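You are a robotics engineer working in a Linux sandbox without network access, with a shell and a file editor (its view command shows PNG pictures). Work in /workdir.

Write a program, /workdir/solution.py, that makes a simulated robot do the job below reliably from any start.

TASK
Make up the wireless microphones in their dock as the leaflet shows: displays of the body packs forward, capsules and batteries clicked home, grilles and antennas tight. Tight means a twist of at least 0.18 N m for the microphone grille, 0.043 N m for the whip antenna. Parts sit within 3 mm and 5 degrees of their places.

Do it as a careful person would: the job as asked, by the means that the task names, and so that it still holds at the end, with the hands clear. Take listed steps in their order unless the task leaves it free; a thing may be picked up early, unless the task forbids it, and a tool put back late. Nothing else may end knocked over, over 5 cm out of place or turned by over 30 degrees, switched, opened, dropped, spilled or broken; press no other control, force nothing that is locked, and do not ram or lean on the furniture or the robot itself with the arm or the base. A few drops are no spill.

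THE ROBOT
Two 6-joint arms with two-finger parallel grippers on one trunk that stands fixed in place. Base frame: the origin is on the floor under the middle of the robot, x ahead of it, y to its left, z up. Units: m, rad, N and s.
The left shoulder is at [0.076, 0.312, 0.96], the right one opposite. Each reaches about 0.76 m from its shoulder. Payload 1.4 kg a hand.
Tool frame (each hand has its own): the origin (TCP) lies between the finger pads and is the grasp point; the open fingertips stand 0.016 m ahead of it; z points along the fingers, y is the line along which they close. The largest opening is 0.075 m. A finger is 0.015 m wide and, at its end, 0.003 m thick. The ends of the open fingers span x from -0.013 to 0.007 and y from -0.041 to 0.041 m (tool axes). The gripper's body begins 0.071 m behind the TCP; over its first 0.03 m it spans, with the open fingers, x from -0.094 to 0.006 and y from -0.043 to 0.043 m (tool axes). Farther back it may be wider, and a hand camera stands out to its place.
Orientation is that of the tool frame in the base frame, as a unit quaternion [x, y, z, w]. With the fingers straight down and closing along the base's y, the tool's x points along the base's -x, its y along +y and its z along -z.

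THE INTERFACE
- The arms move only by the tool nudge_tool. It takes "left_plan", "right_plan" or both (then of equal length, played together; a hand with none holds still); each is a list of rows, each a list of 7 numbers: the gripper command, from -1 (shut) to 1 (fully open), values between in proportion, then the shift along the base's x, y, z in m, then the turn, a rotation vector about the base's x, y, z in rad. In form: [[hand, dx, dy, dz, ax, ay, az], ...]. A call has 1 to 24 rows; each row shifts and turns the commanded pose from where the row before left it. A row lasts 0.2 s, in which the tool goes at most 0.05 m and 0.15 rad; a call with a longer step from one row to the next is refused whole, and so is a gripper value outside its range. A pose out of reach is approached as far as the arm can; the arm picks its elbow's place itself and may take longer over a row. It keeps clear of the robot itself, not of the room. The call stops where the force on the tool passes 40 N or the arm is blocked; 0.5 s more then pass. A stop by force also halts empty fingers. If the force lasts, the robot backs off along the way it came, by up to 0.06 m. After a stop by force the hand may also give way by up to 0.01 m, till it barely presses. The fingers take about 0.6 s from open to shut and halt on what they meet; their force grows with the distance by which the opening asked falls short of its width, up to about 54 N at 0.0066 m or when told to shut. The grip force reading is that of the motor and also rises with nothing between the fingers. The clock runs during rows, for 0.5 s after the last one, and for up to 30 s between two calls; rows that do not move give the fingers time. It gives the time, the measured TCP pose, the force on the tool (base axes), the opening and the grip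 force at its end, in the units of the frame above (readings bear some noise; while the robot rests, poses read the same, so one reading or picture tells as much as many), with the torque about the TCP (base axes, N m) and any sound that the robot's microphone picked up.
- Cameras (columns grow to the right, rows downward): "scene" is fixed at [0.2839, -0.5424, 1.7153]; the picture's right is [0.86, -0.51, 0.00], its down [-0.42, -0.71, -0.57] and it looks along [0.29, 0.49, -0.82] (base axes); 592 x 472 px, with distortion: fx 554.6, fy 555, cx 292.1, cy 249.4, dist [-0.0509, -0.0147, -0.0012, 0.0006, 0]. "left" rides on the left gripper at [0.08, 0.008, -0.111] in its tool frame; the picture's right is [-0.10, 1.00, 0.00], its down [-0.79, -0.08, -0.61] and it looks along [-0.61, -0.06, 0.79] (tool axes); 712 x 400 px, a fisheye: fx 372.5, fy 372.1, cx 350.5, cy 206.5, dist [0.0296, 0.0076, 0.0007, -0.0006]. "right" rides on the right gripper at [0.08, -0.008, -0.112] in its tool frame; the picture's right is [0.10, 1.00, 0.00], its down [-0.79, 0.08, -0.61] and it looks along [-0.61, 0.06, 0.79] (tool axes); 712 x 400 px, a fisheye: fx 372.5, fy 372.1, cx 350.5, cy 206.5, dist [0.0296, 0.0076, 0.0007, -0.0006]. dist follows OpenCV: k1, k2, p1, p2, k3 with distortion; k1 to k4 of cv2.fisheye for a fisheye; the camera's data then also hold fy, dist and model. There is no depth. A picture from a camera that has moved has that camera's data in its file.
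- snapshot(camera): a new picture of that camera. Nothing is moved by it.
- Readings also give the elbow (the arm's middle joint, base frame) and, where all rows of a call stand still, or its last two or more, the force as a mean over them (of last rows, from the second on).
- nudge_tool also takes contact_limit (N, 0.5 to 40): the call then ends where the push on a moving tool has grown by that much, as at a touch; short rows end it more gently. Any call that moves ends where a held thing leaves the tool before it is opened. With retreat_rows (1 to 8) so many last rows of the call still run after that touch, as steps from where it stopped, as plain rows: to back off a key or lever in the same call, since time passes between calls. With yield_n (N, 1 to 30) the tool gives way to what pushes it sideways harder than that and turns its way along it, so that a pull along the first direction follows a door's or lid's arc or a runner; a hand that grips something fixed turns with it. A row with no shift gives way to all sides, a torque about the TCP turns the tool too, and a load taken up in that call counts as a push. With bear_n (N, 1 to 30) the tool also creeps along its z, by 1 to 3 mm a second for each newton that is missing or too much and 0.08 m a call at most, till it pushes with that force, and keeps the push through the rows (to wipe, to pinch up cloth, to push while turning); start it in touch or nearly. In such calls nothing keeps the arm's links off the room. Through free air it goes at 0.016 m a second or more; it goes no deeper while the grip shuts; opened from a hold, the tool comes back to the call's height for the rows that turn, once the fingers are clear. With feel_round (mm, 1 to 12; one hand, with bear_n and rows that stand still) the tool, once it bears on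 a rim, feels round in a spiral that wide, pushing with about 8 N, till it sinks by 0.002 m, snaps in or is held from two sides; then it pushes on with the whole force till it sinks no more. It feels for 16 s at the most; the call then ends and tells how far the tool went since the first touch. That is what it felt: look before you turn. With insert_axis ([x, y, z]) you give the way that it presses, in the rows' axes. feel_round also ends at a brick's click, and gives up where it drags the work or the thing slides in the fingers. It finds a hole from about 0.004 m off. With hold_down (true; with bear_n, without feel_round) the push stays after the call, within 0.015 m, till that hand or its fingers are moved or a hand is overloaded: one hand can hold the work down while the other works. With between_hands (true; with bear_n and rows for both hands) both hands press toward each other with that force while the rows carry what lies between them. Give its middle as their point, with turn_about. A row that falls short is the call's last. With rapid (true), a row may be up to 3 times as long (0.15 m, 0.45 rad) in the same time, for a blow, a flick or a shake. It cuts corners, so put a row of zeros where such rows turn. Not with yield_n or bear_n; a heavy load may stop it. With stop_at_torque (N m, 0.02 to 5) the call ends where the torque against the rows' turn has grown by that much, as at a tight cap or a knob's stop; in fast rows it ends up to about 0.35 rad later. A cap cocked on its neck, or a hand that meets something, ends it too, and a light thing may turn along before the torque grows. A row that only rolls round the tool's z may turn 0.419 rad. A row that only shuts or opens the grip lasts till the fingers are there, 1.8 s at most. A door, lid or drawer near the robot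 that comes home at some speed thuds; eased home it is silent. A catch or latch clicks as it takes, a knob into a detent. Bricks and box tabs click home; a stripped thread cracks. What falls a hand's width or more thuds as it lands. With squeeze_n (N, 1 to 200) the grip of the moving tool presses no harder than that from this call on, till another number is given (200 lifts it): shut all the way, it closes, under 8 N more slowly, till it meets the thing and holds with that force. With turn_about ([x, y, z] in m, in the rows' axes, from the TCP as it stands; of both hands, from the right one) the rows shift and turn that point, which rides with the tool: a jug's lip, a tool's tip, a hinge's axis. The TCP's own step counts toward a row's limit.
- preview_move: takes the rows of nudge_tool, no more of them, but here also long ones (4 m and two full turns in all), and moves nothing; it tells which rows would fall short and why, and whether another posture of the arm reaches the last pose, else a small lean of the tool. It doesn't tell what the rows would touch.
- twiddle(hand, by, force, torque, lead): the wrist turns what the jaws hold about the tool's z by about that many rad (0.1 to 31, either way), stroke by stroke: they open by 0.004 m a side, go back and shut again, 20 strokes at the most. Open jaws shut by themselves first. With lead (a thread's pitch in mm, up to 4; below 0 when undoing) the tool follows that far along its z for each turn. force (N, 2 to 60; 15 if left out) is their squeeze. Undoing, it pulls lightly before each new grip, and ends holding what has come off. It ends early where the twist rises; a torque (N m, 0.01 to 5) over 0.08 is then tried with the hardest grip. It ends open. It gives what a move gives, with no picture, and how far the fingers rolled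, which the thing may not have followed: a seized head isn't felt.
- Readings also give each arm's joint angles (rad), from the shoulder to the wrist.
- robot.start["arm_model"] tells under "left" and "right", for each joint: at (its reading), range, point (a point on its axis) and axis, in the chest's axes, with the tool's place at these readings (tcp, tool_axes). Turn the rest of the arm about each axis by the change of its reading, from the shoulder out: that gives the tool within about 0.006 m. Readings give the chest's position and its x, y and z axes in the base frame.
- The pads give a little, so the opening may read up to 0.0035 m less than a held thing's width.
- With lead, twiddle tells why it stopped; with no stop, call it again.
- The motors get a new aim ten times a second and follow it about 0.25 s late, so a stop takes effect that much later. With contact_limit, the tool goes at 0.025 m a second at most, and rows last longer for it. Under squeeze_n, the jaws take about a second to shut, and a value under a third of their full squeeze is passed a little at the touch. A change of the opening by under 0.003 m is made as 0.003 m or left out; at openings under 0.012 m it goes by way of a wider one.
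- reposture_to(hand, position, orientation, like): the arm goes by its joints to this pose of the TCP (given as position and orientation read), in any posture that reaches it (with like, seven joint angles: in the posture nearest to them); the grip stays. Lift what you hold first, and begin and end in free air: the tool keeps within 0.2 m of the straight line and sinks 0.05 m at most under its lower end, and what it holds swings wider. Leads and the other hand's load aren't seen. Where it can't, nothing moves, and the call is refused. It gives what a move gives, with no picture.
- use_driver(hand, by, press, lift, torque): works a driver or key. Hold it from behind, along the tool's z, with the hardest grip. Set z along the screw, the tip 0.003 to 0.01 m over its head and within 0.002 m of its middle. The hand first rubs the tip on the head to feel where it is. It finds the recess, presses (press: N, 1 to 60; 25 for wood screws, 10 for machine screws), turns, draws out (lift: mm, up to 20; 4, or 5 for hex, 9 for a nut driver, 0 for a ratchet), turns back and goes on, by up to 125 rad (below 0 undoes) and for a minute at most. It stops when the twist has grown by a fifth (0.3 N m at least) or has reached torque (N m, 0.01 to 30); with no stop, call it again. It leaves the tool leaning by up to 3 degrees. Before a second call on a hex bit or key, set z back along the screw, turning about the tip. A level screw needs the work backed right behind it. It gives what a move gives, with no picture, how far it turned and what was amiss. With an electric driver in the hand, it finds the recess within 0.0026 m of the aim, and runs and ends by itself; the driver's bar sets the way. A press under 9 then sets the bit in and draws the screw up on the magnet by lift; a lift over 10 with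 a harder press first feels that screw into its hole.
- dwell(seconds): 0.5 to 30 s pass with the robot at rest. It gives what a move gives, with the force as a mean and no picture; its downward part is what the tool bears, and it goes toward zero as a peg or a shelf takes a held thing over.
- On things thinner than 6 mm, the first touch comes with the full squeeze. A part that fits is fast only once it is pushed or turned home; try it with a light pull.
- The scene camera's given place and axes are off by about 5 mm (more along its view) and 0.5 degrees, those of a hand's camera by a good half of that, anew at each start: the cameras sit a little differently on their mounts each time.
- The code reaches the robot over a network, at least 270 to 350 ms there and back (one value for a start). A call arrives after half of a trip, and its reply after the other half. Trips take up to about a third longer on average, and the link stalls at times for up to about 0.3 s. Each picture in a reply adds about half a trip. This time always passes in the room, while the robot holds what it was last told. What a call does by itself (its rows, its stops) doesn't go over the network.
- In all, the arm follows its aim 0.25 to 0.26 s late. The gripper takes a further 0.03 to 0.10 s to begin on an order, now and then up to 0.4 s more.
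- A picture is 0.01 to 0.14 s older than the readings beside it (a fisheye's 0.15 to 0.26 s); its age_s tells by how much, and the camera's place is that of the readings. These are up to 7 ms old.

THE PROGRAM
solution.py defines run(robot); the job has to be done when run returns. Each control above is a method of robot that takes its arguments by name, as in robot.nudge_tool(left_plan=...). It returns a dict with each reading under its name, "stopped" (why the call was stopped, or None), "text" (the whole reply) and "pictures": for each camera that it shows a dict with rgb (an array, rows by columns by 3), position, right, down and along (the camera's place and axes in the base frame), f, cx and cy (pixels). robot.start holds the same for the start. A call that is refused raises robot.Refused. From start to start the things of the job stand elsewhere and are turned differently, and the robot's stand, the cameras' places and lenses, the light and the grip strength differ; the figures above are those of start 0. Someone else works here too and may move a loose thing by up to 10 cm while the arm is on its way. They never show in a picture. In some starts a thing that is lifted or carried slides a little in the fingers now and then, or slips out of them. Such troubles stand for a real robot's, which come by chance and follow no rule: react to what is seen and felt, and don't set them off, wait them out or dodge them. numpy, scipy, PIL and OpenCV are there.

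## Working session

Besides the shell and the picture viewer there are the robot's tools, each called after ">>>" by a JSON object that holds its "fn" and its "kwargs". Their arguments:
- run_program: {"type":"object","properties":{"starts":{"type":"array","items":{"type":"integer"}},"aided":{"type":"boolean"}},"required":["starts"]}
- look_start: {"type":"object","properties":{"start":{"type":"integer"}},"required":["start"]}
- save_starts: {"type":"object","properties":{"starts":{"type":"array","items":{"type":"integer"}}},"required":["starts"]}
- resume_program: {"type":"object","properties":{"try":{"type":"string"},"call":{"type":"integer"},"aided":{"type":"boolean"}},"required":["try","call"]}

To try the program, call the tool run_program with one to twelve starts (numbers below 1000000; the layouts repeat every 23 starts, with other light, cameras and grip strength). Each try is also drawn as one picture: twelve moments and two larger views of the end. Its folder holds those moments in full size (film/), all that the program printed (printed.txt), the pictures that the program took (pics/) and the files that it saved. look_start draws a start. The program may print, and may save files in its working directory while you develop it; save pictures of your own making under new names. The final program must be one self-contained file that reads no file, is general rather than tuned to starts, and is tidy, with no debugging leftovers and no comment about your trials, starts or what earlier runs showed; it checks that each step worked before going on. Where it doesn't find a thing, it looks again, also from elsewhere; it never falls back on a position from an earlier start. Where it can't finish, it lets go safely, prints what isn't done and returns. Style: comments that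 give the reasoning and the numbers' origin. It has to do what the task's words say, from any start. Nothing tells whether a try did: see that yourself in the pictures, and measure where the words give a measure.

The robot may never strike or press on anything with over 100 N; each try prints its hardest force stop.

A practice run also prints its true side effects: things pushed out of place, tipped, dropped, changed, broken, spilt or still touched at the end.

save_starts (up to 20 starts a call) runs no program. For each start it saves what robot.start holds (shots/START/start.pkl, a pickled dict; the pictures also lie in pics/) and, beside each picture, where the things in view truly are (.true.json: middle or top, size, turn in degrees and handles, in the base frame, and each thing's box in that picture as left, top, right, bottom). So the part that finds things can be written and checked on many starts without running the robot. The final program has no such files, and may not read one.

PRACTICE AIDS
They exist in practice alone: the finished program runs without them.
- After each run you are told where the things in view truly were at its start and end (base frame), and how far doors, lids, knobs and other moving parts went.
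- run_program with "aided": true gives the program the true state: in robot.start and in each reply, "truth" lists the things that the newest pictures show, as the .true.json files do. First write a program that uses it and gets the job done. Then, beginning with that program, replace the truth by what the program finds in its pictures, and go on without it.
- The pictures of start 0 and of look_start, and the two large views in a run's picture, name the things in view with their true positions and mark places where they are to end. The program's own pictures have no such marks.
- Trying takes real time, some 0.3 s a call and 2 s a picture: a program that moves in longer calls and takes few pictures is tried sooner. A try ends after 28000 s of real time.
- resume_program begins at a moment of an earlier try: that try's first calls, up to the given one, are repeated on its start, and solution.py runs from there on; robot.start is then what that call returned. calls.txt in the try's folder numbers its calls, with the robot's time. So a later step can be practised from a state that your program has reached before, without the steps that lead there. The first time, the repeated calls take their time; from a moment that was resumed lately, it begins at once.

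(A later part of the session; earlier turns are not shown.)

```bash
cd /workdir && cat > dev/x13.py <<'E'
OVERVIEWS = np.array([[0.3, 0.4, 1.1, 1.3, 0.4, 1.8], [-0.6, 0.2, 1.6, 1.2, 0.8, 1.6], [-0.4, -0.2, 1.8, 1.2, 0.2, 1.8],
                      [-0.7, 0.0, 1.55, 1.3, 0.0, 0.0]])
PARKED = np.array([0.8, -0.2, 1.7, 1.3, 0.0, 0.0])
def run(robot):
    robot = Spy(robot); w = World(robot); h = Hands(w); out = []
    def shot(c):
        robot.snapshot(camera=c)
        out.append(dict(camera=c, picture=robot.picture, truth=robot.truth, reply=robot.log[-2][2], lean=[a.lean for a in w.arms]))
    M = {'left': np.ones(6), 'right': np.array([-1, 1, 1, 1, -1, -1])}
    for arm in w.arms:
        arm.follow([arm.q + [0, -0.1, -0.15, 0.05, 0, 0]])
        h.travel(arm, PARKED * M[arm.side])
    shot('scene')
    for arm in w.arms:
        for q in OVERVIEWS:
            h.travel(arm, q * M[arm.side]); shot(arm.side)
        h.travel(arm, PARKED * M[arm.side])
    pickle.dump((robot.start, out), open('survey.pkl', 'wb'))
    builtins.print('t', robot.t)
E
dev/build.sh dev/x13.py; cat > /tmp/a.py <<'E'
import sys; sys.path.insert(0,'/workdir/dev')
from offline import *
G=load(); globals().update(G)
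for q in ([0.8, -0.2, 1.7, 1.3, 0.0, 0.0],[-0.7, 0.0, 1.55, 1.3, 0.0, 0.0],np.array([.7,.08,1.76,1.3,0,0])+[0,-.1,-.15,.05,0,0]): builtins.print(tool_at('left',q)[:3,2:].T*1000)
E
python3 /tmp/a.py
```

```text
[[ 233.4  240.3 -942.2]
 [ 231.9  477.  1054.8]]
[[ 219.9 -185.2 -957.8]
 [ 282.3  112.8 1046.3]]
[[ 153.1  129.  -979.7]
 [ 263.3  471.2 1035. ]]
```

>>> {"fn": "run_program", "kwargs": {"starts": [23,24,25,26,27,28,29,30,31,32,33,34], "aided": true}}

```text
start 23: the program ran to its end; ended at 45 s after 23 calls; force stops 0; side effects: none; picture: runs/039_start23/film.png
truly, at the start (base frame, m): charging dock middle [0.701, 0.007, 0.765], turned -65.0 degrees; microphone handle middle [0.58, 0.254, 0.758], turned -97.0 degrees; red channel ring middle [0.485, 0.149, 0.748], turned -174.0 degrees; microphone handle middle [0.582, 0.323, 0.758], turned -93.0 degrees; blue channel ring middle [0.449, 0.246, 0.748], turned 101.0 degrees; black body pack middle [0.752, -0.378, 0.786], turned 175.0 degrees; beige body pack middle [0.537, -0.067, 0.786], turned 158.0 degrees; microphone capsule middle [0.464, 0.332, 0.752], turned 98.0 degrees; microphone grille middle [0.476, 0.038, 0.77], turned 42.0 degrees; microphone capsule middle [0.56, 0.097, 0.752], turned 179.0 degrees; microphone grille middle [0.531, -0.157, 0.77], turned -52.0 degrees; whip antenna middle [0.541, -0.245, 0.788], turned -82.0 degrees; slim battery middle [0.45, -0.159, 0.749], turned 22.0 degrees; whip antenna middle [0.547, -0.285, 0.788], turned -82.0 degrees; slim battery middle [0.449, -0.261, 0.749], turned -128.0 degrees; parts holder middle [0.55, -0.307, 0.75], turned -82.0 degrees
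truly, at the end (base frame, m): charging dock middle [0.701, 0.007, 0.765], turned -65.0 degrees; microphone handle middle [0.58, 0.254, 0.758], turned -97.0 degrees; red channel ring middle [0.485, 0.149, 0.748], turned -174.0 degrees; microphone handle middle [0.582, 0.323, 0.758], turned -93.0 degrees; blue channel ring middle [0.449, 0.246, 0.748], turned 101.0 degrees; black body pack middle [0.752, -0.378, 0.786], turned 175.0 degrees; beige body pack middle [0.537, -0.067, 0.786], turned 158.0 degrees; microphone capsule middle [0.464, 0.332, 0.752], turned 98.0 degrees; microphone grille middle [0.476, 0.038, 0.77], turned 42.0 degrees; microphone capsule middle [0.56, 0.097, 0.752], turned 179.0 degrees; microphone grille middle [0.531, -0.157, 0.77], turned -52.0 degrees; whip antenna middle [0.541, -0.245, 0.788], turned -82.0 degrees; slim battery middle [0.45, -0.159, 0.749], turned 22.0 degrees; whip antenna middle [0.547, -0.285, 0.788], turned -82.0 degrees; slim battery middle [0.449, -0.261, 0.749], turned -128.0 degrees
t 45.3

start 24: the program ran to its end; ended at 47 s after 23 calls; force stops 0; side effects: none; picture: runs/039_start24/film.png
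truly, at the start (base frame, m): charging dock middle [0.558, -0.013, 0.765], turned 110.0 degrees; microphone handle middle [0.45, 0.206, 0.758], turned -81.0 degrees; red channel ring middle [0.338, 0.135, 0.748], turned 65.0 degrees; microphone handle middle [0.424, 0.291, 0.758], turned -85.0 degrees; blue channel ring middle [0.371, -0.037, 0.748], turned -72.0 degrees; black body pack middle [0.561, -0.435, 0.786], turned 71.0 degrees; beige body pack middle [0.291, -0.443, 0.786], turned -87.0 degrees; microphone capsule middle [0.451, -0.263, 0.752], turned -132.0 degrees; microphone grille middle [0.458, -0.44, 0.77], turned -142.0 degrees; microphone capsule middle [0.33, 0.058, 0.752], turned -39.0 degrees; microphone grille middle [0.355, -0.173, 0.77], turned -31.0 degrees; whip antenna middle [0.38, -0.276, 0.788], turned -90.0 degrees; slim battery middle [0.629, -0.251, 0.749], turned -96.0 degrees; whip antenna middle [0.38, -0.316, 0.788], turned -90.0 degrees; slim battery middle [0.528, -0.249, 0.749], turned -9.0 degrees; parts holder middle [0.38, -0.338, 0.75], turned -90.0 degrees
truly, at the end (base frame, m): charging dock middle [0.558, -0.013, 0.765], turned 110.0 degrees; microphone handle middle [0.45, 0.206, 0.758], turned -81.0 degrees; red channel ring middle [0.338, 0.135, 0.748], turned 65.0 degrees; microphone handle middle [0.424, 0.291, 0.758], turned -85.0 degrees; blue channel ring middle [0.371, -0.037, 0.748], turned -72.0 degrees; black body pack middle [0.561, -0.435, 0.786], turned 71.0 degrees; beige body pack middle [0.291, -0.443, 0.786], turned -87.0 degrees; microphone capsule middle [0.451, -0.263, 0.752], turned -132.0 degrees; microphone grille middle [0.458, -0.44, 0.77], turned -142.0 degrees; microphone capsule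 middle [0.33, 0.058, 0.752], turned -39.0 degrees; microphone grille middle [0.355, -0.173, 0.77], turned -31.0 degrees; whip antenna middle [0.38, -0.276, 0.788], turned -90.0 degrees; slim battery middle [0.629, -0.251, 0.749], turned -96.0 degrees; whip antenna middle [0.38, -0.316, 0.788], turned -90.0 degrees; slim battery middle [0.528, -0.249, 0.749], turned -9.0 degrees; parts holder middle [0.38, -0.338, 0.75], turned -90.0 degrees
t 46.9

start 25: the program ran to its end; ended at 46 s after 23 calls; force stops 0; side effects: none; picture: runs/039_start25/film.png
truly, at the start (base frame, m): charging dock middle [0.59, 0.06, 0.765], turned -90.0 degrees; microphone handle middle [0.564, 0.298, 0.758], turned -88.0 degrees; red channel ring middle [0.718, 0.011, 0.748], turned 158.0 degrees; microphone handle middle [0.519, 0.397, 0.758], turned -81.0 degrees; blue channel ring middle [0.455, 0.032, 0.748], turned -74.0 degrees; black body pack middle [0.473, -0.136, 0.786], turned 44.0 degrees; beige body pack middle [0.673, -0.353, 0.786], turned -172.0 degrees; microphone capsule middle [0.398, 0.265, 0.752], turned -59.0 degrees; microphone grille middle [0.483, 0.099, 0.77], turned 19.0 degrees; microphone capsule middle [0.389, 0.088, 0.752], turned 58.0 degrees; microphone grille middle [0.499, 0.217, 0.77], turned 88.0 degrees; whip antenna middle [0.594, -0.179, 0.788], turned -89.0 degrees; slim battery middle [0.438, -0.272, 0.749], turned 68.0 degrees; whip antenna middle [0.594, -0.219, 0.788], turned -89.0 degrees; slim battery middle [0.411, -0.051, 0.749], turned 40.0 degrees
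truly, at the end (base frame, m): charging dock middle [0.59, 0.06, 0.765], turned -90.0 degrees; microphone handle middle [0.564, 0.298, 0.758], turned -88.0 degrees; red channel ring middle [0.718, 0.011, 0.748], turned 158.0 degrees; microphone handle middle [0.519, 0.397, 0.758], turned -81.0 degrees; blue channel ring middle [0.455, 0.032, 0.748], turned -74.0 degrees; black body pack middle [0.473, -0.136, 0.786], turned 44.0 degrees; beige body pack middle [0.673, -0.353, 0.786], turned -172.0 degrees; microphone capsule middle [0.398, 0.265, 0.752], turned -59.0 degrees; microphone grille middle [0.483, 0.099, 0.77], turned 19.0 degrees; microphone capsule middle [0.389, 0.088, 0.752], turned 58.0 degrees; microphone grille middle [0.499, 0.217, 0.77], turned 88.0 degrees; whip antenna middle [0.594, -0.179, 0.788], turned -89.0 degrees; slim battery middle [0.438, -0.272, 0.749], turned 68.0 degrees; whip antenna middle [0.594, -0.219, 0.788], turned -89.0 degrees; slim battery middle [0.411, -0.051, 0.749], turned 40.0 degrees
t 46.1

start 26: the program ran to its end; ended at 46 s after 23 calls; force stops 0; side effects: none; picture: runs/039_start26/film.png
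truly, at the start (base frame, m): charging dock middle [0.642, 0.121, 0.765], turned 86.0 degrees; microphone handle middle [0.46, 0.366, 0.758], turned -86.0 degrees; red channel ring middle [0.51, 0.25, 0.748], turned 64.0 degrees; microphone handle middle [0.556, 0.433, 0.758], turned -90.0 degrees; blue channel ring middle [0.404, 0.129, 0.748], turned -90.0 degrees; black body pack middle [0.47, -0.362, 0.786], turned 95.0 degrees; beige body pack middle [0.506, -0.11, 0.786], turned -92.0 degrees; microphone capsule middle [0.36, 0.279, 0.752], turned 128.0 degrees; microphone grille middle [0.501, 0.149, 0.77], turned -154.0 degrees; microphone capsule middle [0.638, -0.118, 0.752], turned -93.0 degrees; microphone grille middle [0.512, 0.039, 0.77], turned -79.0 degrees; whip antenna middle [0.43, -0.126, 0.788], turned -90.0 degrees; slim battery middle [0.373, 0.039, 0.749], turned -54.0 degrees; whip antenna middle [0.43, -0.166, 0.788], turned -90.0 degrees; slim battery middle [0.352, -0.103, 0.749], turned -136.0 degrees; parts holder middle [0.43, -0.188, 0.75], turned -90.0 degrees
truly, at the end (base frame, m): charging dock middle [0.642, 0.121, 0.765], turned 86.0 degrees; microphone handle middle [0.46, 0.366, 0.758], turned -86.0 degrees; red channel ring middle [0.51, 0.25, 0.748], turned 64.0 degrees; microphone handle middle [0.556, 0.433, 0.758], turned -90.0 degrees; blue channel ring middle [0.404, 0.129, 0.748], turned -90.0 degrees; black body pack middle [0.47, -0.362, 0.786], turned 95.0 degrees; beige body pack middle [0.506, -0.11, 0.786], turned -92.0 degrees; microphone capsule middle [0.36, 0.279, 0.752], turned 128.0 degrees; microphone grille middle [0.501, 0.149, 0.77], turned -154.0 degrees; microphone capsule middle [0.638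, -0.118, 0.752], turned -93.0 degrees; microphone grille middle [0.512, 0.039, 0.77], turned -79.0 degrees; whip antenna middle [0.43, -0.126, 0.788], turned -90.0 degrees; slim battery middle [0.373, 0.039, 0.749], turned -54.0 degrees; whip antenna middle [0.43, -0.166, 0.788], turned -90.0 degrees; slim battery middle [0.352, -0.103, 0.749], turned -136.0 degrees
t 45.5

start 27: the program ran to its end; ended at 45 s after 23 calls; force stops 0; side effects: none; picture: runs/039_start27/film.png
truly, at the start (base frame, m): charging dock middle [0.561, 0.292, 0.765], turned 9.0 degrees; microphone handle middle [0.511, 0.409, 0.758], turned -88.0 degrees; red channel ring middle [0.585, 0.532, 0.748], turned 86.0 degrees; microphone handle middle [0.491, 0.476, 0.758], turned -93.0 degrees; blue channel ring middle [0.461, -0.004, 0.748], turned 73.0 degrees; black body pack middle [0.398, -0.281, 0.786], turned -139.0 degrees; beige body pack middle [0.552, 0.041, 0.786], turned 100.0 degrees; microphone capsule middle [0.416, 0.08, 0.752], turned -6.0 degrees; microphone grille middle [0.625, 0.164, 0.77], turned 43.0 degrees; microphone capsule middle [0.483, 0.127, 0.752], turned -147.0 degrees; microphone grille middle [0.686, 0.063, 0.77], turned 79.0 degrees; whip antenna middle [0.519, -0.074, 0.788], turned -106.0 degrees; slim battery middle [0.497, -0.314, 0.749], turned -37.0 degrees; whip antenna middle [0.507, -0.113, 0.788], turned -106.0 degrees; slim battery middle [0.357, -0.108, 0.749], turned -76.0 degrees; parts holder middle [0.501, -0.134, 0.75], turned -106.0 degrees
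truly, at the end (base frame, m): charging dock middle [0.561, 0.292, 0.765], turned 9.0 degrees; microphone handle middle [0.511, 0.409, 0.758], turned -88.0 degrees; red channel ring middle [0.585, 0.532, 0.748], turned 86.0 degrees; microphone handle middle [0.491, 0.476, 0.758], turned -93.0 degrees; blue channel ring middle [0.461, -0.004, 0.748], turned 73.0 degrees; black body pack middle [0.398, -0.281, 0.786], turned -139.0 degrees; beige body pack middle [0.552, 0.041, 0.786], turned 100.0 degrees; microphone capsule middle [0.416, 0.08, 0.752], turned -6.0 degrees; microphone grille middle [0.625, 0.164, 0.77], turned 43.0 degrees; microphone capsule middle [0.483, 0.127, 0.752], turned -147.0 degrees; microphone grille middle [0.686, 0.063, 0.77], turned 79.0 degrees; whip antenna middle [0.519, -0.074, 0.788], turned -106.0 degrees; slim battery middle [0.497, -0.314, 0.749], turned -37.0 degrees; whip antenna middle [0.507, -0.113, 0.788], turned -106.0 degrees; slim battery middle [0.357, -0.108, 0.749], turned -76.0 degrees
t 44.6

start 28: the program ran to its end; ended at 46 s after 23 calls; force stops 0; side effects: none; picture: runs/039_start28/film.png
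truly, at the start (base frame, m): charging dock middle [0.577, -0.155, 0.765], turned -88.0 degrees; microphone handle middle [0.49, 0.101, 0.758], turned -96.0 degrees; red channel ring middle [0.476, 0.031, 0.748], turned -40.0 degrees; microphone handle middle [0.53, 0.208, 0.758], turned -125.0 degrees; blue channel ring middle [0.479, -0.063, 0.748], turned 160.0 degrees; black body pack middle [0.392, -0.173, 0.786], turned 104.0 degrees; beige body pack middle [0.417, -0.297, 0.786], turned 96.0 degrees; microphone capsule middle [0.476, -0.161, 0.752], turned -42.0 degrees; microphone grille middle [0.476, -0.227, 0.77], turned -88.0 degrees; microphone capsule middle [0.63, 0.056, 0.752], turned -65.0 degrees; microphone grille middle [0.693, -0.547, 0.77], turned 6.0 degrees; whip antenna middle [0.48, -0.376, 0.788], turned -90.0 degrees; slim battery middle [0.54, -0.502, 0.773], turned -127.0 degrees; whip antenna middle [0.48, -0.416, 0.788], turned -90.0 degrees; slim battery middle [0.405, -0.406, 0.749], turned 46.0 degrees; parts holder middle [0.48, -0.438, 0.75], turned -90.0 degrees
truly, at the end (base frame, m): charging dock middle [0.577, -0.155, 0.765], turned -88.0 degrees; microphone handle middle [0.49, 0.101, 0.758], turned -96.0 degrees; red channel ring middle [0.476, 0.031, 0.748], turned -40.0 degrees; microphone handle middle [0.53, 0.208, 0.758], turned -125.0 degrees; blue channel ring middle [0.479, -0.063, 0.748], turned 160.0 degrees; black body pack middle [0.392, -0.173, 0.786], turned 104.0 degrees; beige body pack middle [0.417, -0.297, 0.786], turned 96.0 degrees; microphone capsule middle [0.476, -0.161, 0.752], turned -42.0 degrees; microphone grille middle [0.476, -0.227, 0.77], turned -88.0 degrees; microphone capsule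 middle [0.63, 0.056, 0.752], turned -65.0 degrees; microphone grille middle [0.693, -0.547, 0.77], turned 6.0 degrees; whip antenna middle [0.48, -0.376, 0.788], turned -90.0 degrees; slim battery middle [0.54, -0.502, 0.773], turned -127.0 degrees; whip antenna middle [0.48, -0.416, 0.788], turned -90.0 degrees; slim battery middle [0.405, -0.406, 0.749], turned 46.0 degrees; parts holder middle [0.48, -0.438, 0.75], turned -90.0 degrees
t 45.8

start 29: the program crashed; ended at 0 s after 0 calls; force stops 0; side effects: none; picture: runs/039_start29/film.png
truly, at the start (base frame, m): charging dock middle [0.583, 0.03, 0.765], turned -74.0 degrees; microphone handle middle [0.46, 0.257, 0.758], turned -81.0 degrees; red channel ring middle [0.444, -0.122, 0.748], turned 129.0 degrees; microphone handle middle [0.522, 0.374, 0.758], turned -117.0 degrees; blue channel ring middle [0.374, 0.156, 0.748], turned 8.0 degrees; black body pack middle [0.36, -0.289, 0.786], turned 108.0 degrees; beige body pack middle [0.52, -0.373, 0.786], turned -153.0 degrees; microphone capsule middle [0.411, 0.044, 0.752], turned -65.0 degrees; microphone grille middle [0.542, -0.206, 0.77], turned -169.0 degrees; microphone capsule middle [0.363, 0.06, 0.752], turned 179.0 degrees; microphone grille middle [0.353, -0.207, 0.77], turned 176.0 degrees; whip antenna middle [0.43, -0.226, 0.788], turned -90.0 degrees; slim battery middle [0.644, -0.193, 0.749], turned -41.0 degrees; whip antenna middle [0.43, -0.266, 0.788], turned -90.0 degrees; slim battery middle [0.608, -0.288, 0.749], turned 89.0 degrees; parts holder middle [0.43, -0.288, 0.75], turned -90.0 degrees
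truly, at the end (base frame, m): charging dock middle [0.583, 0.03, 0.765], turned -74.0 degrees; microphone handle middle [0.46, 0.257, 0.758], turned -81.0 degrees; red channel ring middle [0.444, -0.122, 0.748], turned 129.0 degrees; microphone handle middle [0.522, 0.374, 0.758], turned -117.0 degrees; blue channel ring middle [0.374, 0.156, 0.748], turned 8.0 degrees; black body pack middle [0.36, -0.289, 0.786], turned 108.0 degrees; beige body pack middle [0.52, -0.373, 0.786], turned -153.0 degrees; microphone capsule middle [0.411, 0.044, 0.752], turned -65.0 degrees; microphone grille middle [0.542, -0.206, 0.77], turned -169.0 degrees; microphone capsule middle [0.363, 0.06, 0.752], turned 179.0 degrees; microphone grille middle [0.353, -0.207, 0.77], turned 176.0 degrees; whip antenna middle [0.43, -0.226, 0.788], turned -90.0 degrees; slim battery middle [0.644, -0.193, 0.749], turned -41.0 degrees; whip antenna middle [0.43, -0.266, 0.788], turned -90.0 degrees; slim battery middle [0.608, -0.288, 0.749], turned 89.0 degrees; parts holder middle [0.43, -0.288, 0.75], turned -90.0 degrees
Traceback (most recent call last):
  File "solution.py", line 2237, in run
    arm.follow([arm.q + [0, -0.1, -0.15, 0.05, 0, 0]])
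    ~~~~~~~~~~^^^^^^^^^^^^^^^^^^^^^^^^^^^^^^^^^^^^^^^^
  File "solution.py", line 1006, in follow
    self.play_rows(self.rows(path, speed, push) + [[self.grip] + [0.0] * 6] * rest)
                   ~~~~~~~~~^^^^^^^^^^^^^^^^^^^
  File "solution.py", line 970, in rows
    raise Trouble('a pose is out of reach of the %s arm' % self.side)
<run_path>.Trouble: a pose is out of reach of the left arm

start 30: the program ran to its end; ended at 44 s after 23 calls; force stops 0; side effects: none; picture: runs/039_start30/film.png
truly, at the start (base frame, m): charging dock middle [0.627, -0.04, 0.765], turned 87.0 degrees; microphone handle middle [0.558, 0.201, 0.758], turned -88.0 degrees; red channel ring middle [0.371, 0.216, 0.748], turned 151.0 degrees; microphone handle middle [0.521, 0.294, 0.758], turned -94.0 degrees; blue channel ring middle [0.405, 0.149, 0.748], turned 81.0 degrees; black body pack middle [0.531, -0.407, 0.786], turned 73.0 degrees; beige body pack middle [0.356, -0.378, 0.786], turned 125.0 degrees; microphone capsule middle [0.357, -0.028, 0.752], turned -31.0 degrees; microphone grille middle [0.461, -0.199, 0.77], turned -8.0 degrees; microphone capsule middle [0.416, -0.116, 0.752], turned -9.0 degrees; microphone grille middle [0.665, -0.455, 0.77], turned 77.0 degrees; whip antenna middle [0.43, -0.276, 0.788], turned -90.0 degrees; slim battery middle [0.483, -0.287, 0.773], turned -59.0 degrees; whip antenna middle [0.43, -0.316, 0.788], turned -90.0 degrees; slim battery middle [0.616, -0.28, 0.749], turned -12.0 degrees; parts holder middle [0.43, -0.338, 0.75], turned -90.0 degrees
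truly, at the end (base frame, m): charging dock middle [0.627, -0.04, 0.765], turned 87.0 degrees; microphone handle middle [0.558, 0.201, 0.758], turned -88.0 degrees; red channel ring middle [0.371, 0.216, 0.748], turned 151.0 degrees; microphone handle middle [0.521, 0.294, 0.758], turned -94.0 degrees; blue channel ring middle [0.405, 0.149, 0.748], turned 81.0 degrees; black body pack middle [0.531, -0.407, 0.786], turned 73.0 degrees; beige body pack middle [0.356, -0.378, 0.786], turned 125.0 degrees; microphone capsule middle [0.357, -0.028, 0.752], turned -31.0 degrees; microphone grille middle [0.461, -0.199, 0.77], turned -8.0 degrees; microphone capsule middle [0.416, -0.116, 0.752], turned -9.0 degrees; microphone grille middle [0.665, -0.455, 0.77], turned 77.0 degrees; whip antenna middle [0.43, -0.276, 0.788], turned -90.0 degrees; slim battery middle [0.483, -0.287, 0.773], turned -59.0 degrees; whip antenna middle [0.43, -0.316, 0.788], turned -90.0 degrees; slim battery middle [0.616, -0.28, 0.749], turned -12.0 degrees; parts holder middle [0.43, -0.338, 0.75], turned -90.0 degrees
t 43.6

start 31: the program ran to its end; ended at 46 s after 23 calls; force stops 0; side effects: none; picture: runs/039_start31/film.png
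truly, at the start (base frame, m): charging dock middle [0.69, -0.066, 0.765], turned 95.0 degrees; microphone handle middle [0.677, 0.253, 0.758], turned -79.0 degrees; red channel ring middle [0.486, 0.202, 0.748], turned -66.0 degrees; microphone handle middle [0.518, 0.403, 0.758], turned -121.0 degrees; blue channel ring middle [0.411, 0.161, 0.748], turned 126.0 degrees; black body pack middle [0.643, -0.347, 0.786], turned -126.0 degrees; beige body pack middle [0.499, -0.093, 0.786], turned 14.0 degrees; microphone capsule middle [0.586, -0.07, 0.752], turned 9.0 degrees; microphone grille middle [0.635, 0.167, 0.77], turned 143.0 degrees; microphone capsule middle [0.411, -0.144, 0.752], turned -142.0 degrees; microphone grille middle [0.507, 0.075, 0.77], turned 93.0 degrees; whip antenna middle [0.48, -0.176, 0.788], turned -90.0 degrees; slim battery middle [0.567, -0.237, 0.749], turned -4.0 degrees; whip antenna middle [0.48, -0.216, 0.788], turned -90.0 degrees; slim battery middle [0.4, -0.253, 0.749], turned 19.0 degrees; parts holder middle [0.48, -0.238, 0.75], turned -90.0 degrees
truly, at the end (base frame, m): charging dock middle [0.69, -0.066, 0.765], turned 95.0 degrees; microphone handle middle [0.677, 0.253, 0.758], turned -79.0 degrees; red channel ring middle [0.486, 0.202, 0.748], turned -66.0 degrees; microphone handle middle [0.518, 0.403, 0.758], turned -121.0 degrees; blue channel ring middle [0.411, 0.161, 0.748], turned 126.0 degrees; black body pack middle [0.643, -0.347, 0.786], turned -126.0 degrees; beige body pack middle [0.499, -0.093, 0.786], turned 14.0 degrees; microphone capsule middle [0.586, -0.07, 0.752], turned 9.0 degrees; microphone grille middle [0.635, 0.167, 0.77], turned 143.0 degrees; microphone capsule middle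 [0.411, -0.144, 0.752], turned -142.0 degrees; microphone grille middle [0.507, 0.075, 0.77], turned 93.0 degrees; whip antenna middle [0.48, -0.176, 0.788], turned -90.0 degrees; slim battery middle [0.567, -0.237, 0.749], turned -4.0 degrees; whip antenna middle [0.48, -0.216, 0.788], turned -90.0 degrees; slim battery middle [0.4, -0.253, 0.749], turned 19.0 degrees
t 45.5

start 32: the program ran to its end; ended at 45 s after 23 calls; force stops 0; side effects: none; picture: runs/039_start32/film.png
truly, at the start (base frame, m): charging dock middle [0.594, 0.019, 0.765], turned -78.0 degrees; microphone handle middle [0.524, 0.227, 0.758], turned -86.0 degrees; red channel ring middle [0.362, 0.027, 0.748], turned -68.0 degrees; microphone handle middle [0.42, 0.345, 0.758], turned -83.0 degrees; blue channel ring middle [0.39, 0.179, 0.748], turned -111.0 degrees; black body pack middle [0.435, -0.432, 0.786], turned -159.0 degrees; beige body pack middle [0.671, -0.28, 0.786], turned -172.0 degrees; microphone capsule middle [0.421, 0.037, 0.752], turned 17.0 degrees; microphone grille middle [0.357, -0.152, 0.77], turned -20.0 degrees; microphone capsule middle [0.479, -0.045, 0.752], turned 175.0 degrees; microphone grille middle [0.468, 0.095, 0.77], turned 3.0 degrees; whip antenna middle [0.441, -0.152, 0.788], turned -89.0 degrees; slim battery middle [0.576, -0.205, 0.749], turned 152.0 degrees; whip antenna middle [0.442, -0.192, 0.788], turned -89.0 degrees; slim battery middle [0.366, -0.324, 0.749], turned 160.0 degrees; parts holder middle [0.443, -0.214, 0.75], turned -89.0 degrees
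truly, at the end (base frame, m): charging dock middle [0.594, 0.019, 0.765], turned -78.0 degrees; microphone handle middle [0.524, 0.227, 0.758], turned -86.0 degrees; red channel ring middle [0.362, 0.027, 0.748], turned -68.0 degrees; microphone handle middle [0.42, 0.345, 0.758], turned -83.0 degrees; blue channel ring middle [0.39, 0.179, 0.748], turned -111.0 degrees; black body pack middle [0.435, -0.432, 0.786], turned -159.0 degrees; beige body pack middle [0.671, -0.28, 0.786], turned -172.0 degrees; microphone capsule middle [0.421, 0.037, 0.752], turned 17.0 degrees; microphone grille middle [0.357, -0.152, 0.77], turned -20.0 degrees; microphone capsule middle [0.479, -0.045, 0.752], turned 175.0 degrees; microphone grille middle [0.468, 0.095, 0.77], turned 3.0 degrees; whip antenna middle [0.441, -0.152, 0.788], turned -89.0 degrees; slim battery middle [0.576, -0.205, 0.749], turned 152.0 degrees; whip antenna middle [0.442, -0.192, 0.788], turned -89.0 degrees; slim battery middle [0.366, -0.324, 0.749], turned 160.0 degrees
t 45.3

start 33: the program ran to its end; ended at 47 s after 23 calls; force stops 0; side effects: none; picture: runs/039_start33/film.png
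truly, at the start (base frame, m): charging dock middle [0.621, -0.055, 0.765], turned -78.0 degrees; microphone handle middle [0.491, 0.155, 0.758], turned -87.0 degrees; red channel ring middle [0.356, 0.215, 0.748], turned -162.0 degrees; microphone handle middle [0.524, 0.266, 0.758], turned -98.0 degrees; blue channel ring middle [0.373, -0.008, 0.748], turned 79.0 degrees; black body pack middle [0.623, -0.322, 0.786], turned -32.0 degrees; beige body pack middle [0.504, -0.131, 0.786], turned -88.0 degrees; microphone capsule middle [0.356, 0.094, 0.752], turned 89.0 degrees; microphone grille middle [0.399, -0.141, 0.77], turned -8.0 degrees; microphone capsule middle [0.374, -0.243, 0.752], turned -33.0 degrees; microphone grille middle [0.483, 0.017, 0.77], turned 13.0 degrees; whip antenna middle [0.408, -0.348, 0.788], turned -90.0 degrees; slim battery middle [0.479, -0.252, 0.749], turned -169.0 degrees; whip antenna middle [0.408, -0.388, 0.788], turned -90.0 degrees; slim battery middle [0.613, -0.544, 0.749], turned 6.0 degrees; parts holder middle [0.409, -0.41, 0.75], turned -90.0 degrees
truly, at the end (base frame, m): charging dock middle [0.621, -0.055, 0.765], turned -78.0 degrees; microphone handle middle [0.491, 0.155, 0.758], turned -87.0 degrees; red channel ring middle [0.356, 0.215, 0.748], turned -162.0 degrees; microphone handle middle [0.524, 0.266, 0.758], turned -98.0 degrees; blue channel ring middle [0.373, -0.008, 0.748], turned 79.0 degrees; black body pack middle [0.623, -0.322, 0.786], turned -32.0 degrees; beige body pack middle [0.504, -0.131, 0.786], turned -88.0 degrees; microphone capsule middle [0.356, 0.094, 0.752], turned 89.0 degrees; microphone grille middle [0.399, -0.141, 0.77], turned -8.0 degrees; microphone capsule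 middle [0.374, -0.243, 0.752], turned -33.0 degrees; microphone grille middle [0.483, 0.017, 0.77], turned 13.0 degrees; whip antenna middle [0.408, -0.348, 0.788], turned -90.0 degrees; slim battery middle [0.479, -0.252, 0.749], turned -169.0 degrees; whip antenna middle [0.408, -0.388, 0.788], turned -90.0 degrees; slim battery middle [0.613, -0.544, 0.749], turned 6.0 degrees; parts holder middle [0.409, -0.41, 0.75], turned -90.0 degrees
t 46.4

start 34: the program ran to its end; ended at 44 s after 23 calls; force stops 0; side effects: none; picture: runs/039_start34/film.png
truly, at the start (base frame, m): charging dock middle [0.607, -0.054, 0.765], turned -98.0 degrees; microphone handle middle [0.518, 0.161, 0.758], turned -96.0 degrees; red channel ring middle [0.456, 0.007, 0.748], turned -72.0 degrees; microphone handle middle [0.53, 0.272, 0.758], turned -127.0 degrees; blue channel ring middle [0.358, 0.079, 0.748], turned -112.0 degrees; black body pack middle [0.525, -0.508, 0.786], turned -40.0 degrees; beige body pack middle [0.653, -0.322, 0.786], turned 32.0 degrees; microphone capsule middle [0.437, -0.224, 0.752], turned 12.0 degrees; microphone grille middle [0.336, -0.262, 0.77], turned -118.0 degrees; microphone capsule middle [0.544, -0.269, 0.752], turned 26.0 degrees; microphone grille middle [0.414, -0.134, 0.77], turned 75.0 degrees; whip antenna middle [0.43, -0.326, 0.788], turned -90.0 degrees; slim battery middle [0.36, -0.353, 0.749], turned -145.0 degrees; whip antenna middle [0.43, -0.366, 0.788], turned -90.0 degrees; slim battery middle [0.648, -0.442, 0.749], turned 7.0 degrees; parts holder middle [0.43, -0.388, 0.75], turned -90.0 degrees
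truly, at the end (base frame, m): charging dock middle [0.607, -0.054, 0.765], turned -98.0 degrees; microphone handle middle [0.518, 0.161, 0.758], turned -96.0 degrees; red channel ring middle [0.456, 0.007, 0.748], turned -72.0 degrees; microphone handle middle [0.53, 0.272, 0.758], turned -127.0 degrees; blue channel ring middle [0.358, 0.079, 0.748], turned -112.0 degrees; black body pack middle [0.525, -0.508, 0.786], turned -40.0 degrees; beige body pack middle [0.653, -0.322, 0.786], turned 32.0 degrees; microphone capsule middle [0.437, -0.224, 0.752], turned 12.0 degrees; microphone grille middle [0.336, -0.262, 0.77], turned -118.0 degrees; microphone capsule middle [0.544, -0.269, 0.752], turned 26.0 degrees; microphone grille middle [0.414, -0.134, 0.77], turned 75.0 degrees; whip antenna middle [0.43, -0.326, 0.788], turned -90.0 degrees; slim battery middle [0.36, -0.353, 0.749], turned -145.0 degrees; whip antenna middle [0.43, -0.366, 0.788], turned -90.0 degrees; slim battery middle [0.648, -0.442, 0.749], turned 7.0 degrees; parts holder middle [0.43, -0.388, 0.75], turned -90.0 degrees
t 43.7
```

```bash
cd /workdir && cat > dev/t16.py <<'E'
import cv2,numpy as np,sys,pickle
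ims=[]
for n in sys.argv[1:]:
    start,out=pickle.load(open(__import__('glob').glob(f'runs/*_start{n}/survey.pkl')[-1],'rb'))
    ims+=[cv2.resize(o['picture']['rgb'],(640,360),interpolation=cv2.INTER_AREA) for o in out]
cv2.imwrite('view/a.png',np.vstack([np.hstack(ims[i:i+3]) for i in range(0,len(ims),3)])[...,::-1])
E
python3 dev/t16.py 26
```

```text
(no output)
```

View /workdir/view/a.png

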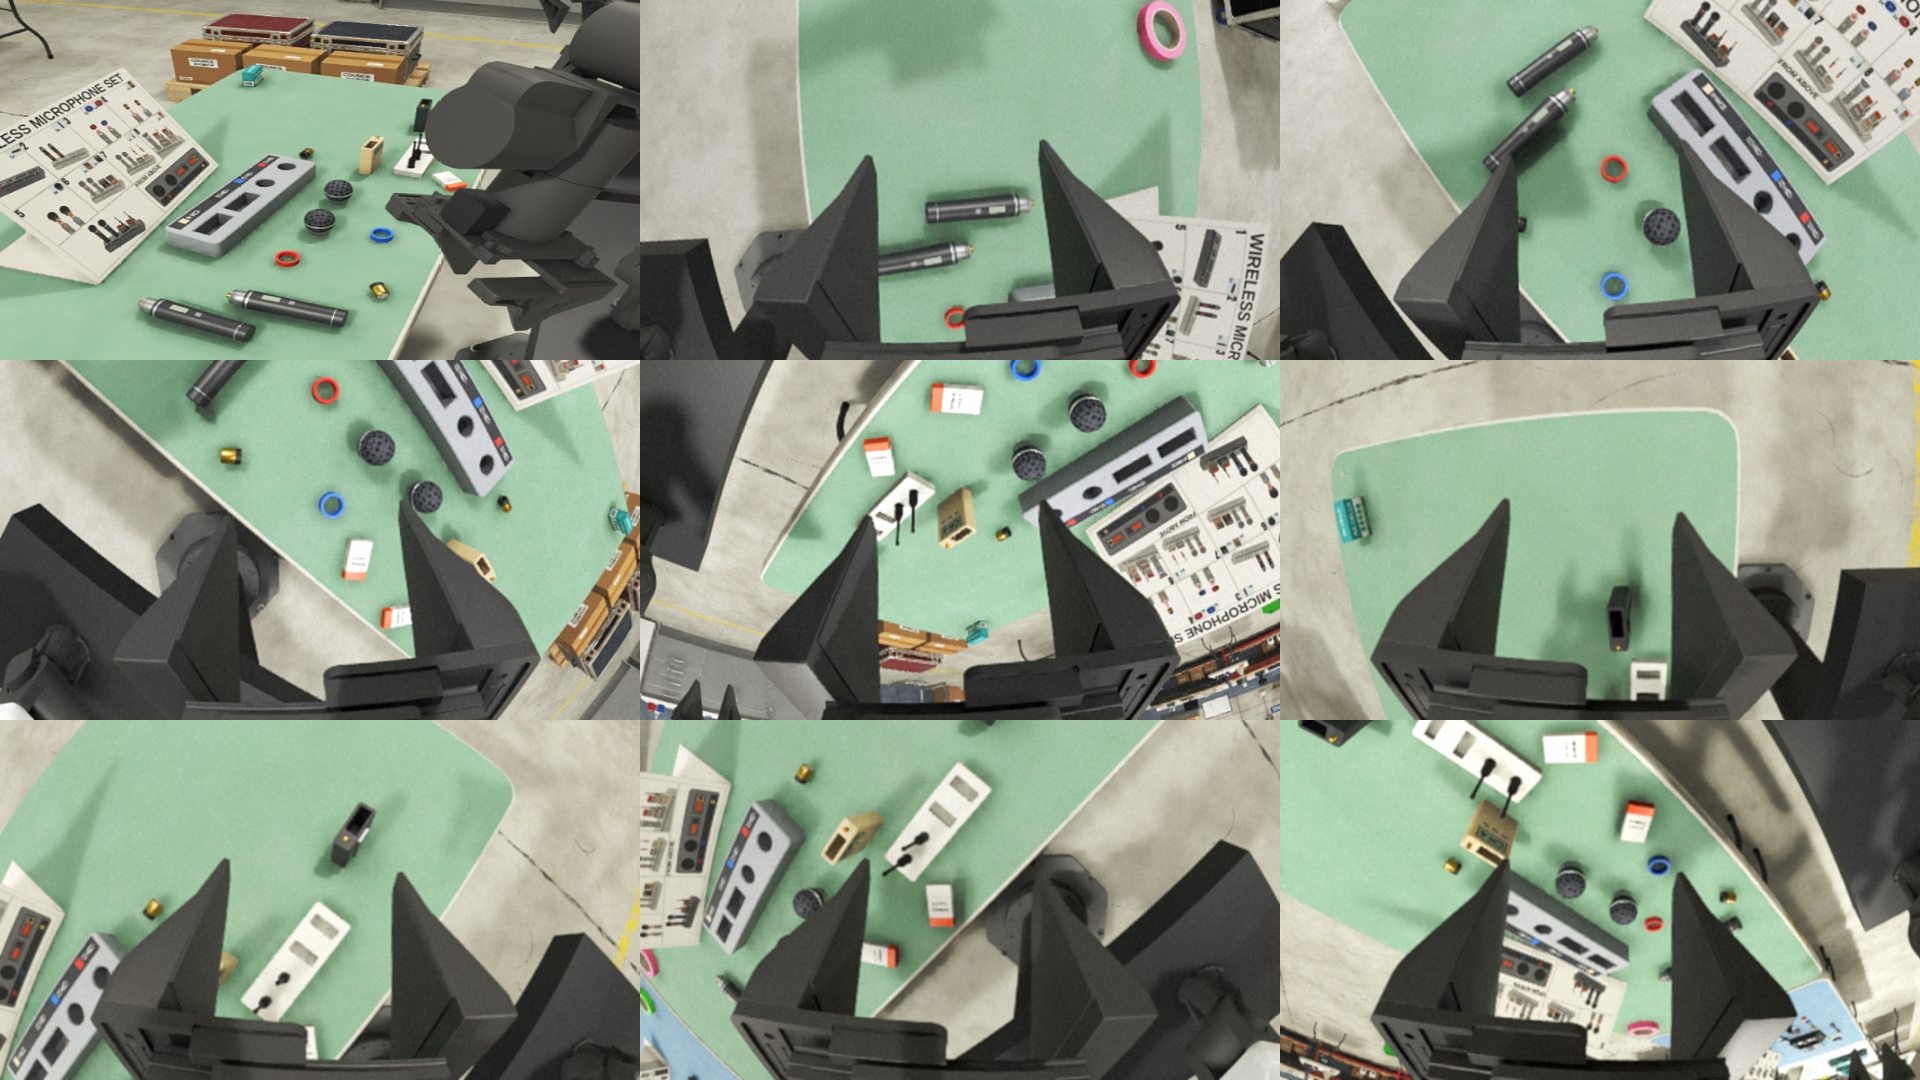

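```bash
cd /workdir && cat > dev/t17.py <<'E'
from offline import *
G=load(); globals().update(G)
import builtins; print=builtins.print
np.set_printoptions(precision=2)
def stats(p):
    rgb=cv2.GaussianBlur(p['rgb'],(0,0),.7)[::2,::2].reshape(-1,3).astype(float); t=tint(rgb)
    g=(t[:,0]<-.1)&(t[:,1]<-.05)&(rgb[:,1]>50)
    m=np.median(t[g],0)
    n=(np.abs(t[:,:2]).max(1)<.3)&~g&(rgb.max(1)<245)
    b=n&(rgb[:,1]>110); d=n&(rgb[:,1]<70)
    return np.r_[m, np.percentile(np.linalg.norm(t[g,:2]-m[:2],axis=1),[50,90]), np.median(t[b,:2],0), np.median(t[d,:2],0)]
S=[]
for n in range(23):
    r=Fake(n)
    for c in ('scene','left','right'): S.append(stats(r.start['pictures'][c]))
for f in sorted(glob.glob('runs/039*/survey.pkl')):
    for o in pickle.load(open(f,'rb'))[1]: S.append(stats(o['picture']))
S=np.array(S); print('table r b l | spread 50 90 | bright neutral | dark neutral'); print(np.nanpercentile(S,[0,5,25,50,75,95,100],axis=0))
print(np.corrcoef(S[np.isfinite(S).all(1)].T))
print(tint(TABLE_COLOUR))
E
python3 dev/t17.py 2>&1 | grep -v Warn
```

```text
table r b l | spread 50 90 | bright neutral | dark neutral
[[-0.29 -0.29  4.82  0.01  0.04 -0.06 -0.19 -0.06 -0.13]
 [-0.27 -0.22  4.95  0.01  0.05 -0.03 -0.12 -0.04 -0.1 ]
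 [-0.25 -0.18  5.01  0.02  0.06  0.   -0.09 -0.02 -0.06]
 [-0.22 -0.16  5.08  0.02  0.07  0.02 -0.07  0.   -0.04]
 [-0.2  -0.14  5.16  0.02  0.07  0.03 -0.05  0.02 -0.02]
 [-0.17 -0.12  5.3   0.03  0.09  0.06 -0.03  0.05  0.01]
 [-0.12 -0.08  5.44  0.06  0.11  0.08  0.07  0.13  0.04]]
[[ 1.   -0.28  0.31 -0.14 -0.08  0.67 -0.39  0.81 -0.41]
 [-0.28  1.    0.41 -0.04  0.06 -0.46  0.9  -0.53  0.76]
 [ 0.31  0.41  1.   -0.05  0.15 -0.04  0.21 -0.06  0.15]
 [-0.14 -0.04 -0.05  1.    0.57 -0.16 -0.04 -0.1  -0.13]
 [-0.08  0.06  0.15  0.57  1.   -0.2  -0.   -0.25 -0.11]
 [ 0.67 -0.46 -0.04 -0.16 -0.2   1.   -0.48  0.78 -0.34]
 [-0.39  0.9   0.21 -0.04 -0.   -0.48  1.   -0.55  0.78]
 [ 0.81 -0.53 -0.06 -0.1  -0.25  0.78 -0.55  1.   -0.52]
 [-0.41  0.76  0.15 -0.13 -0.11 -0.34  0.78 -0.52  1.  ]]
[-0.36 -0.24  4.91]
```

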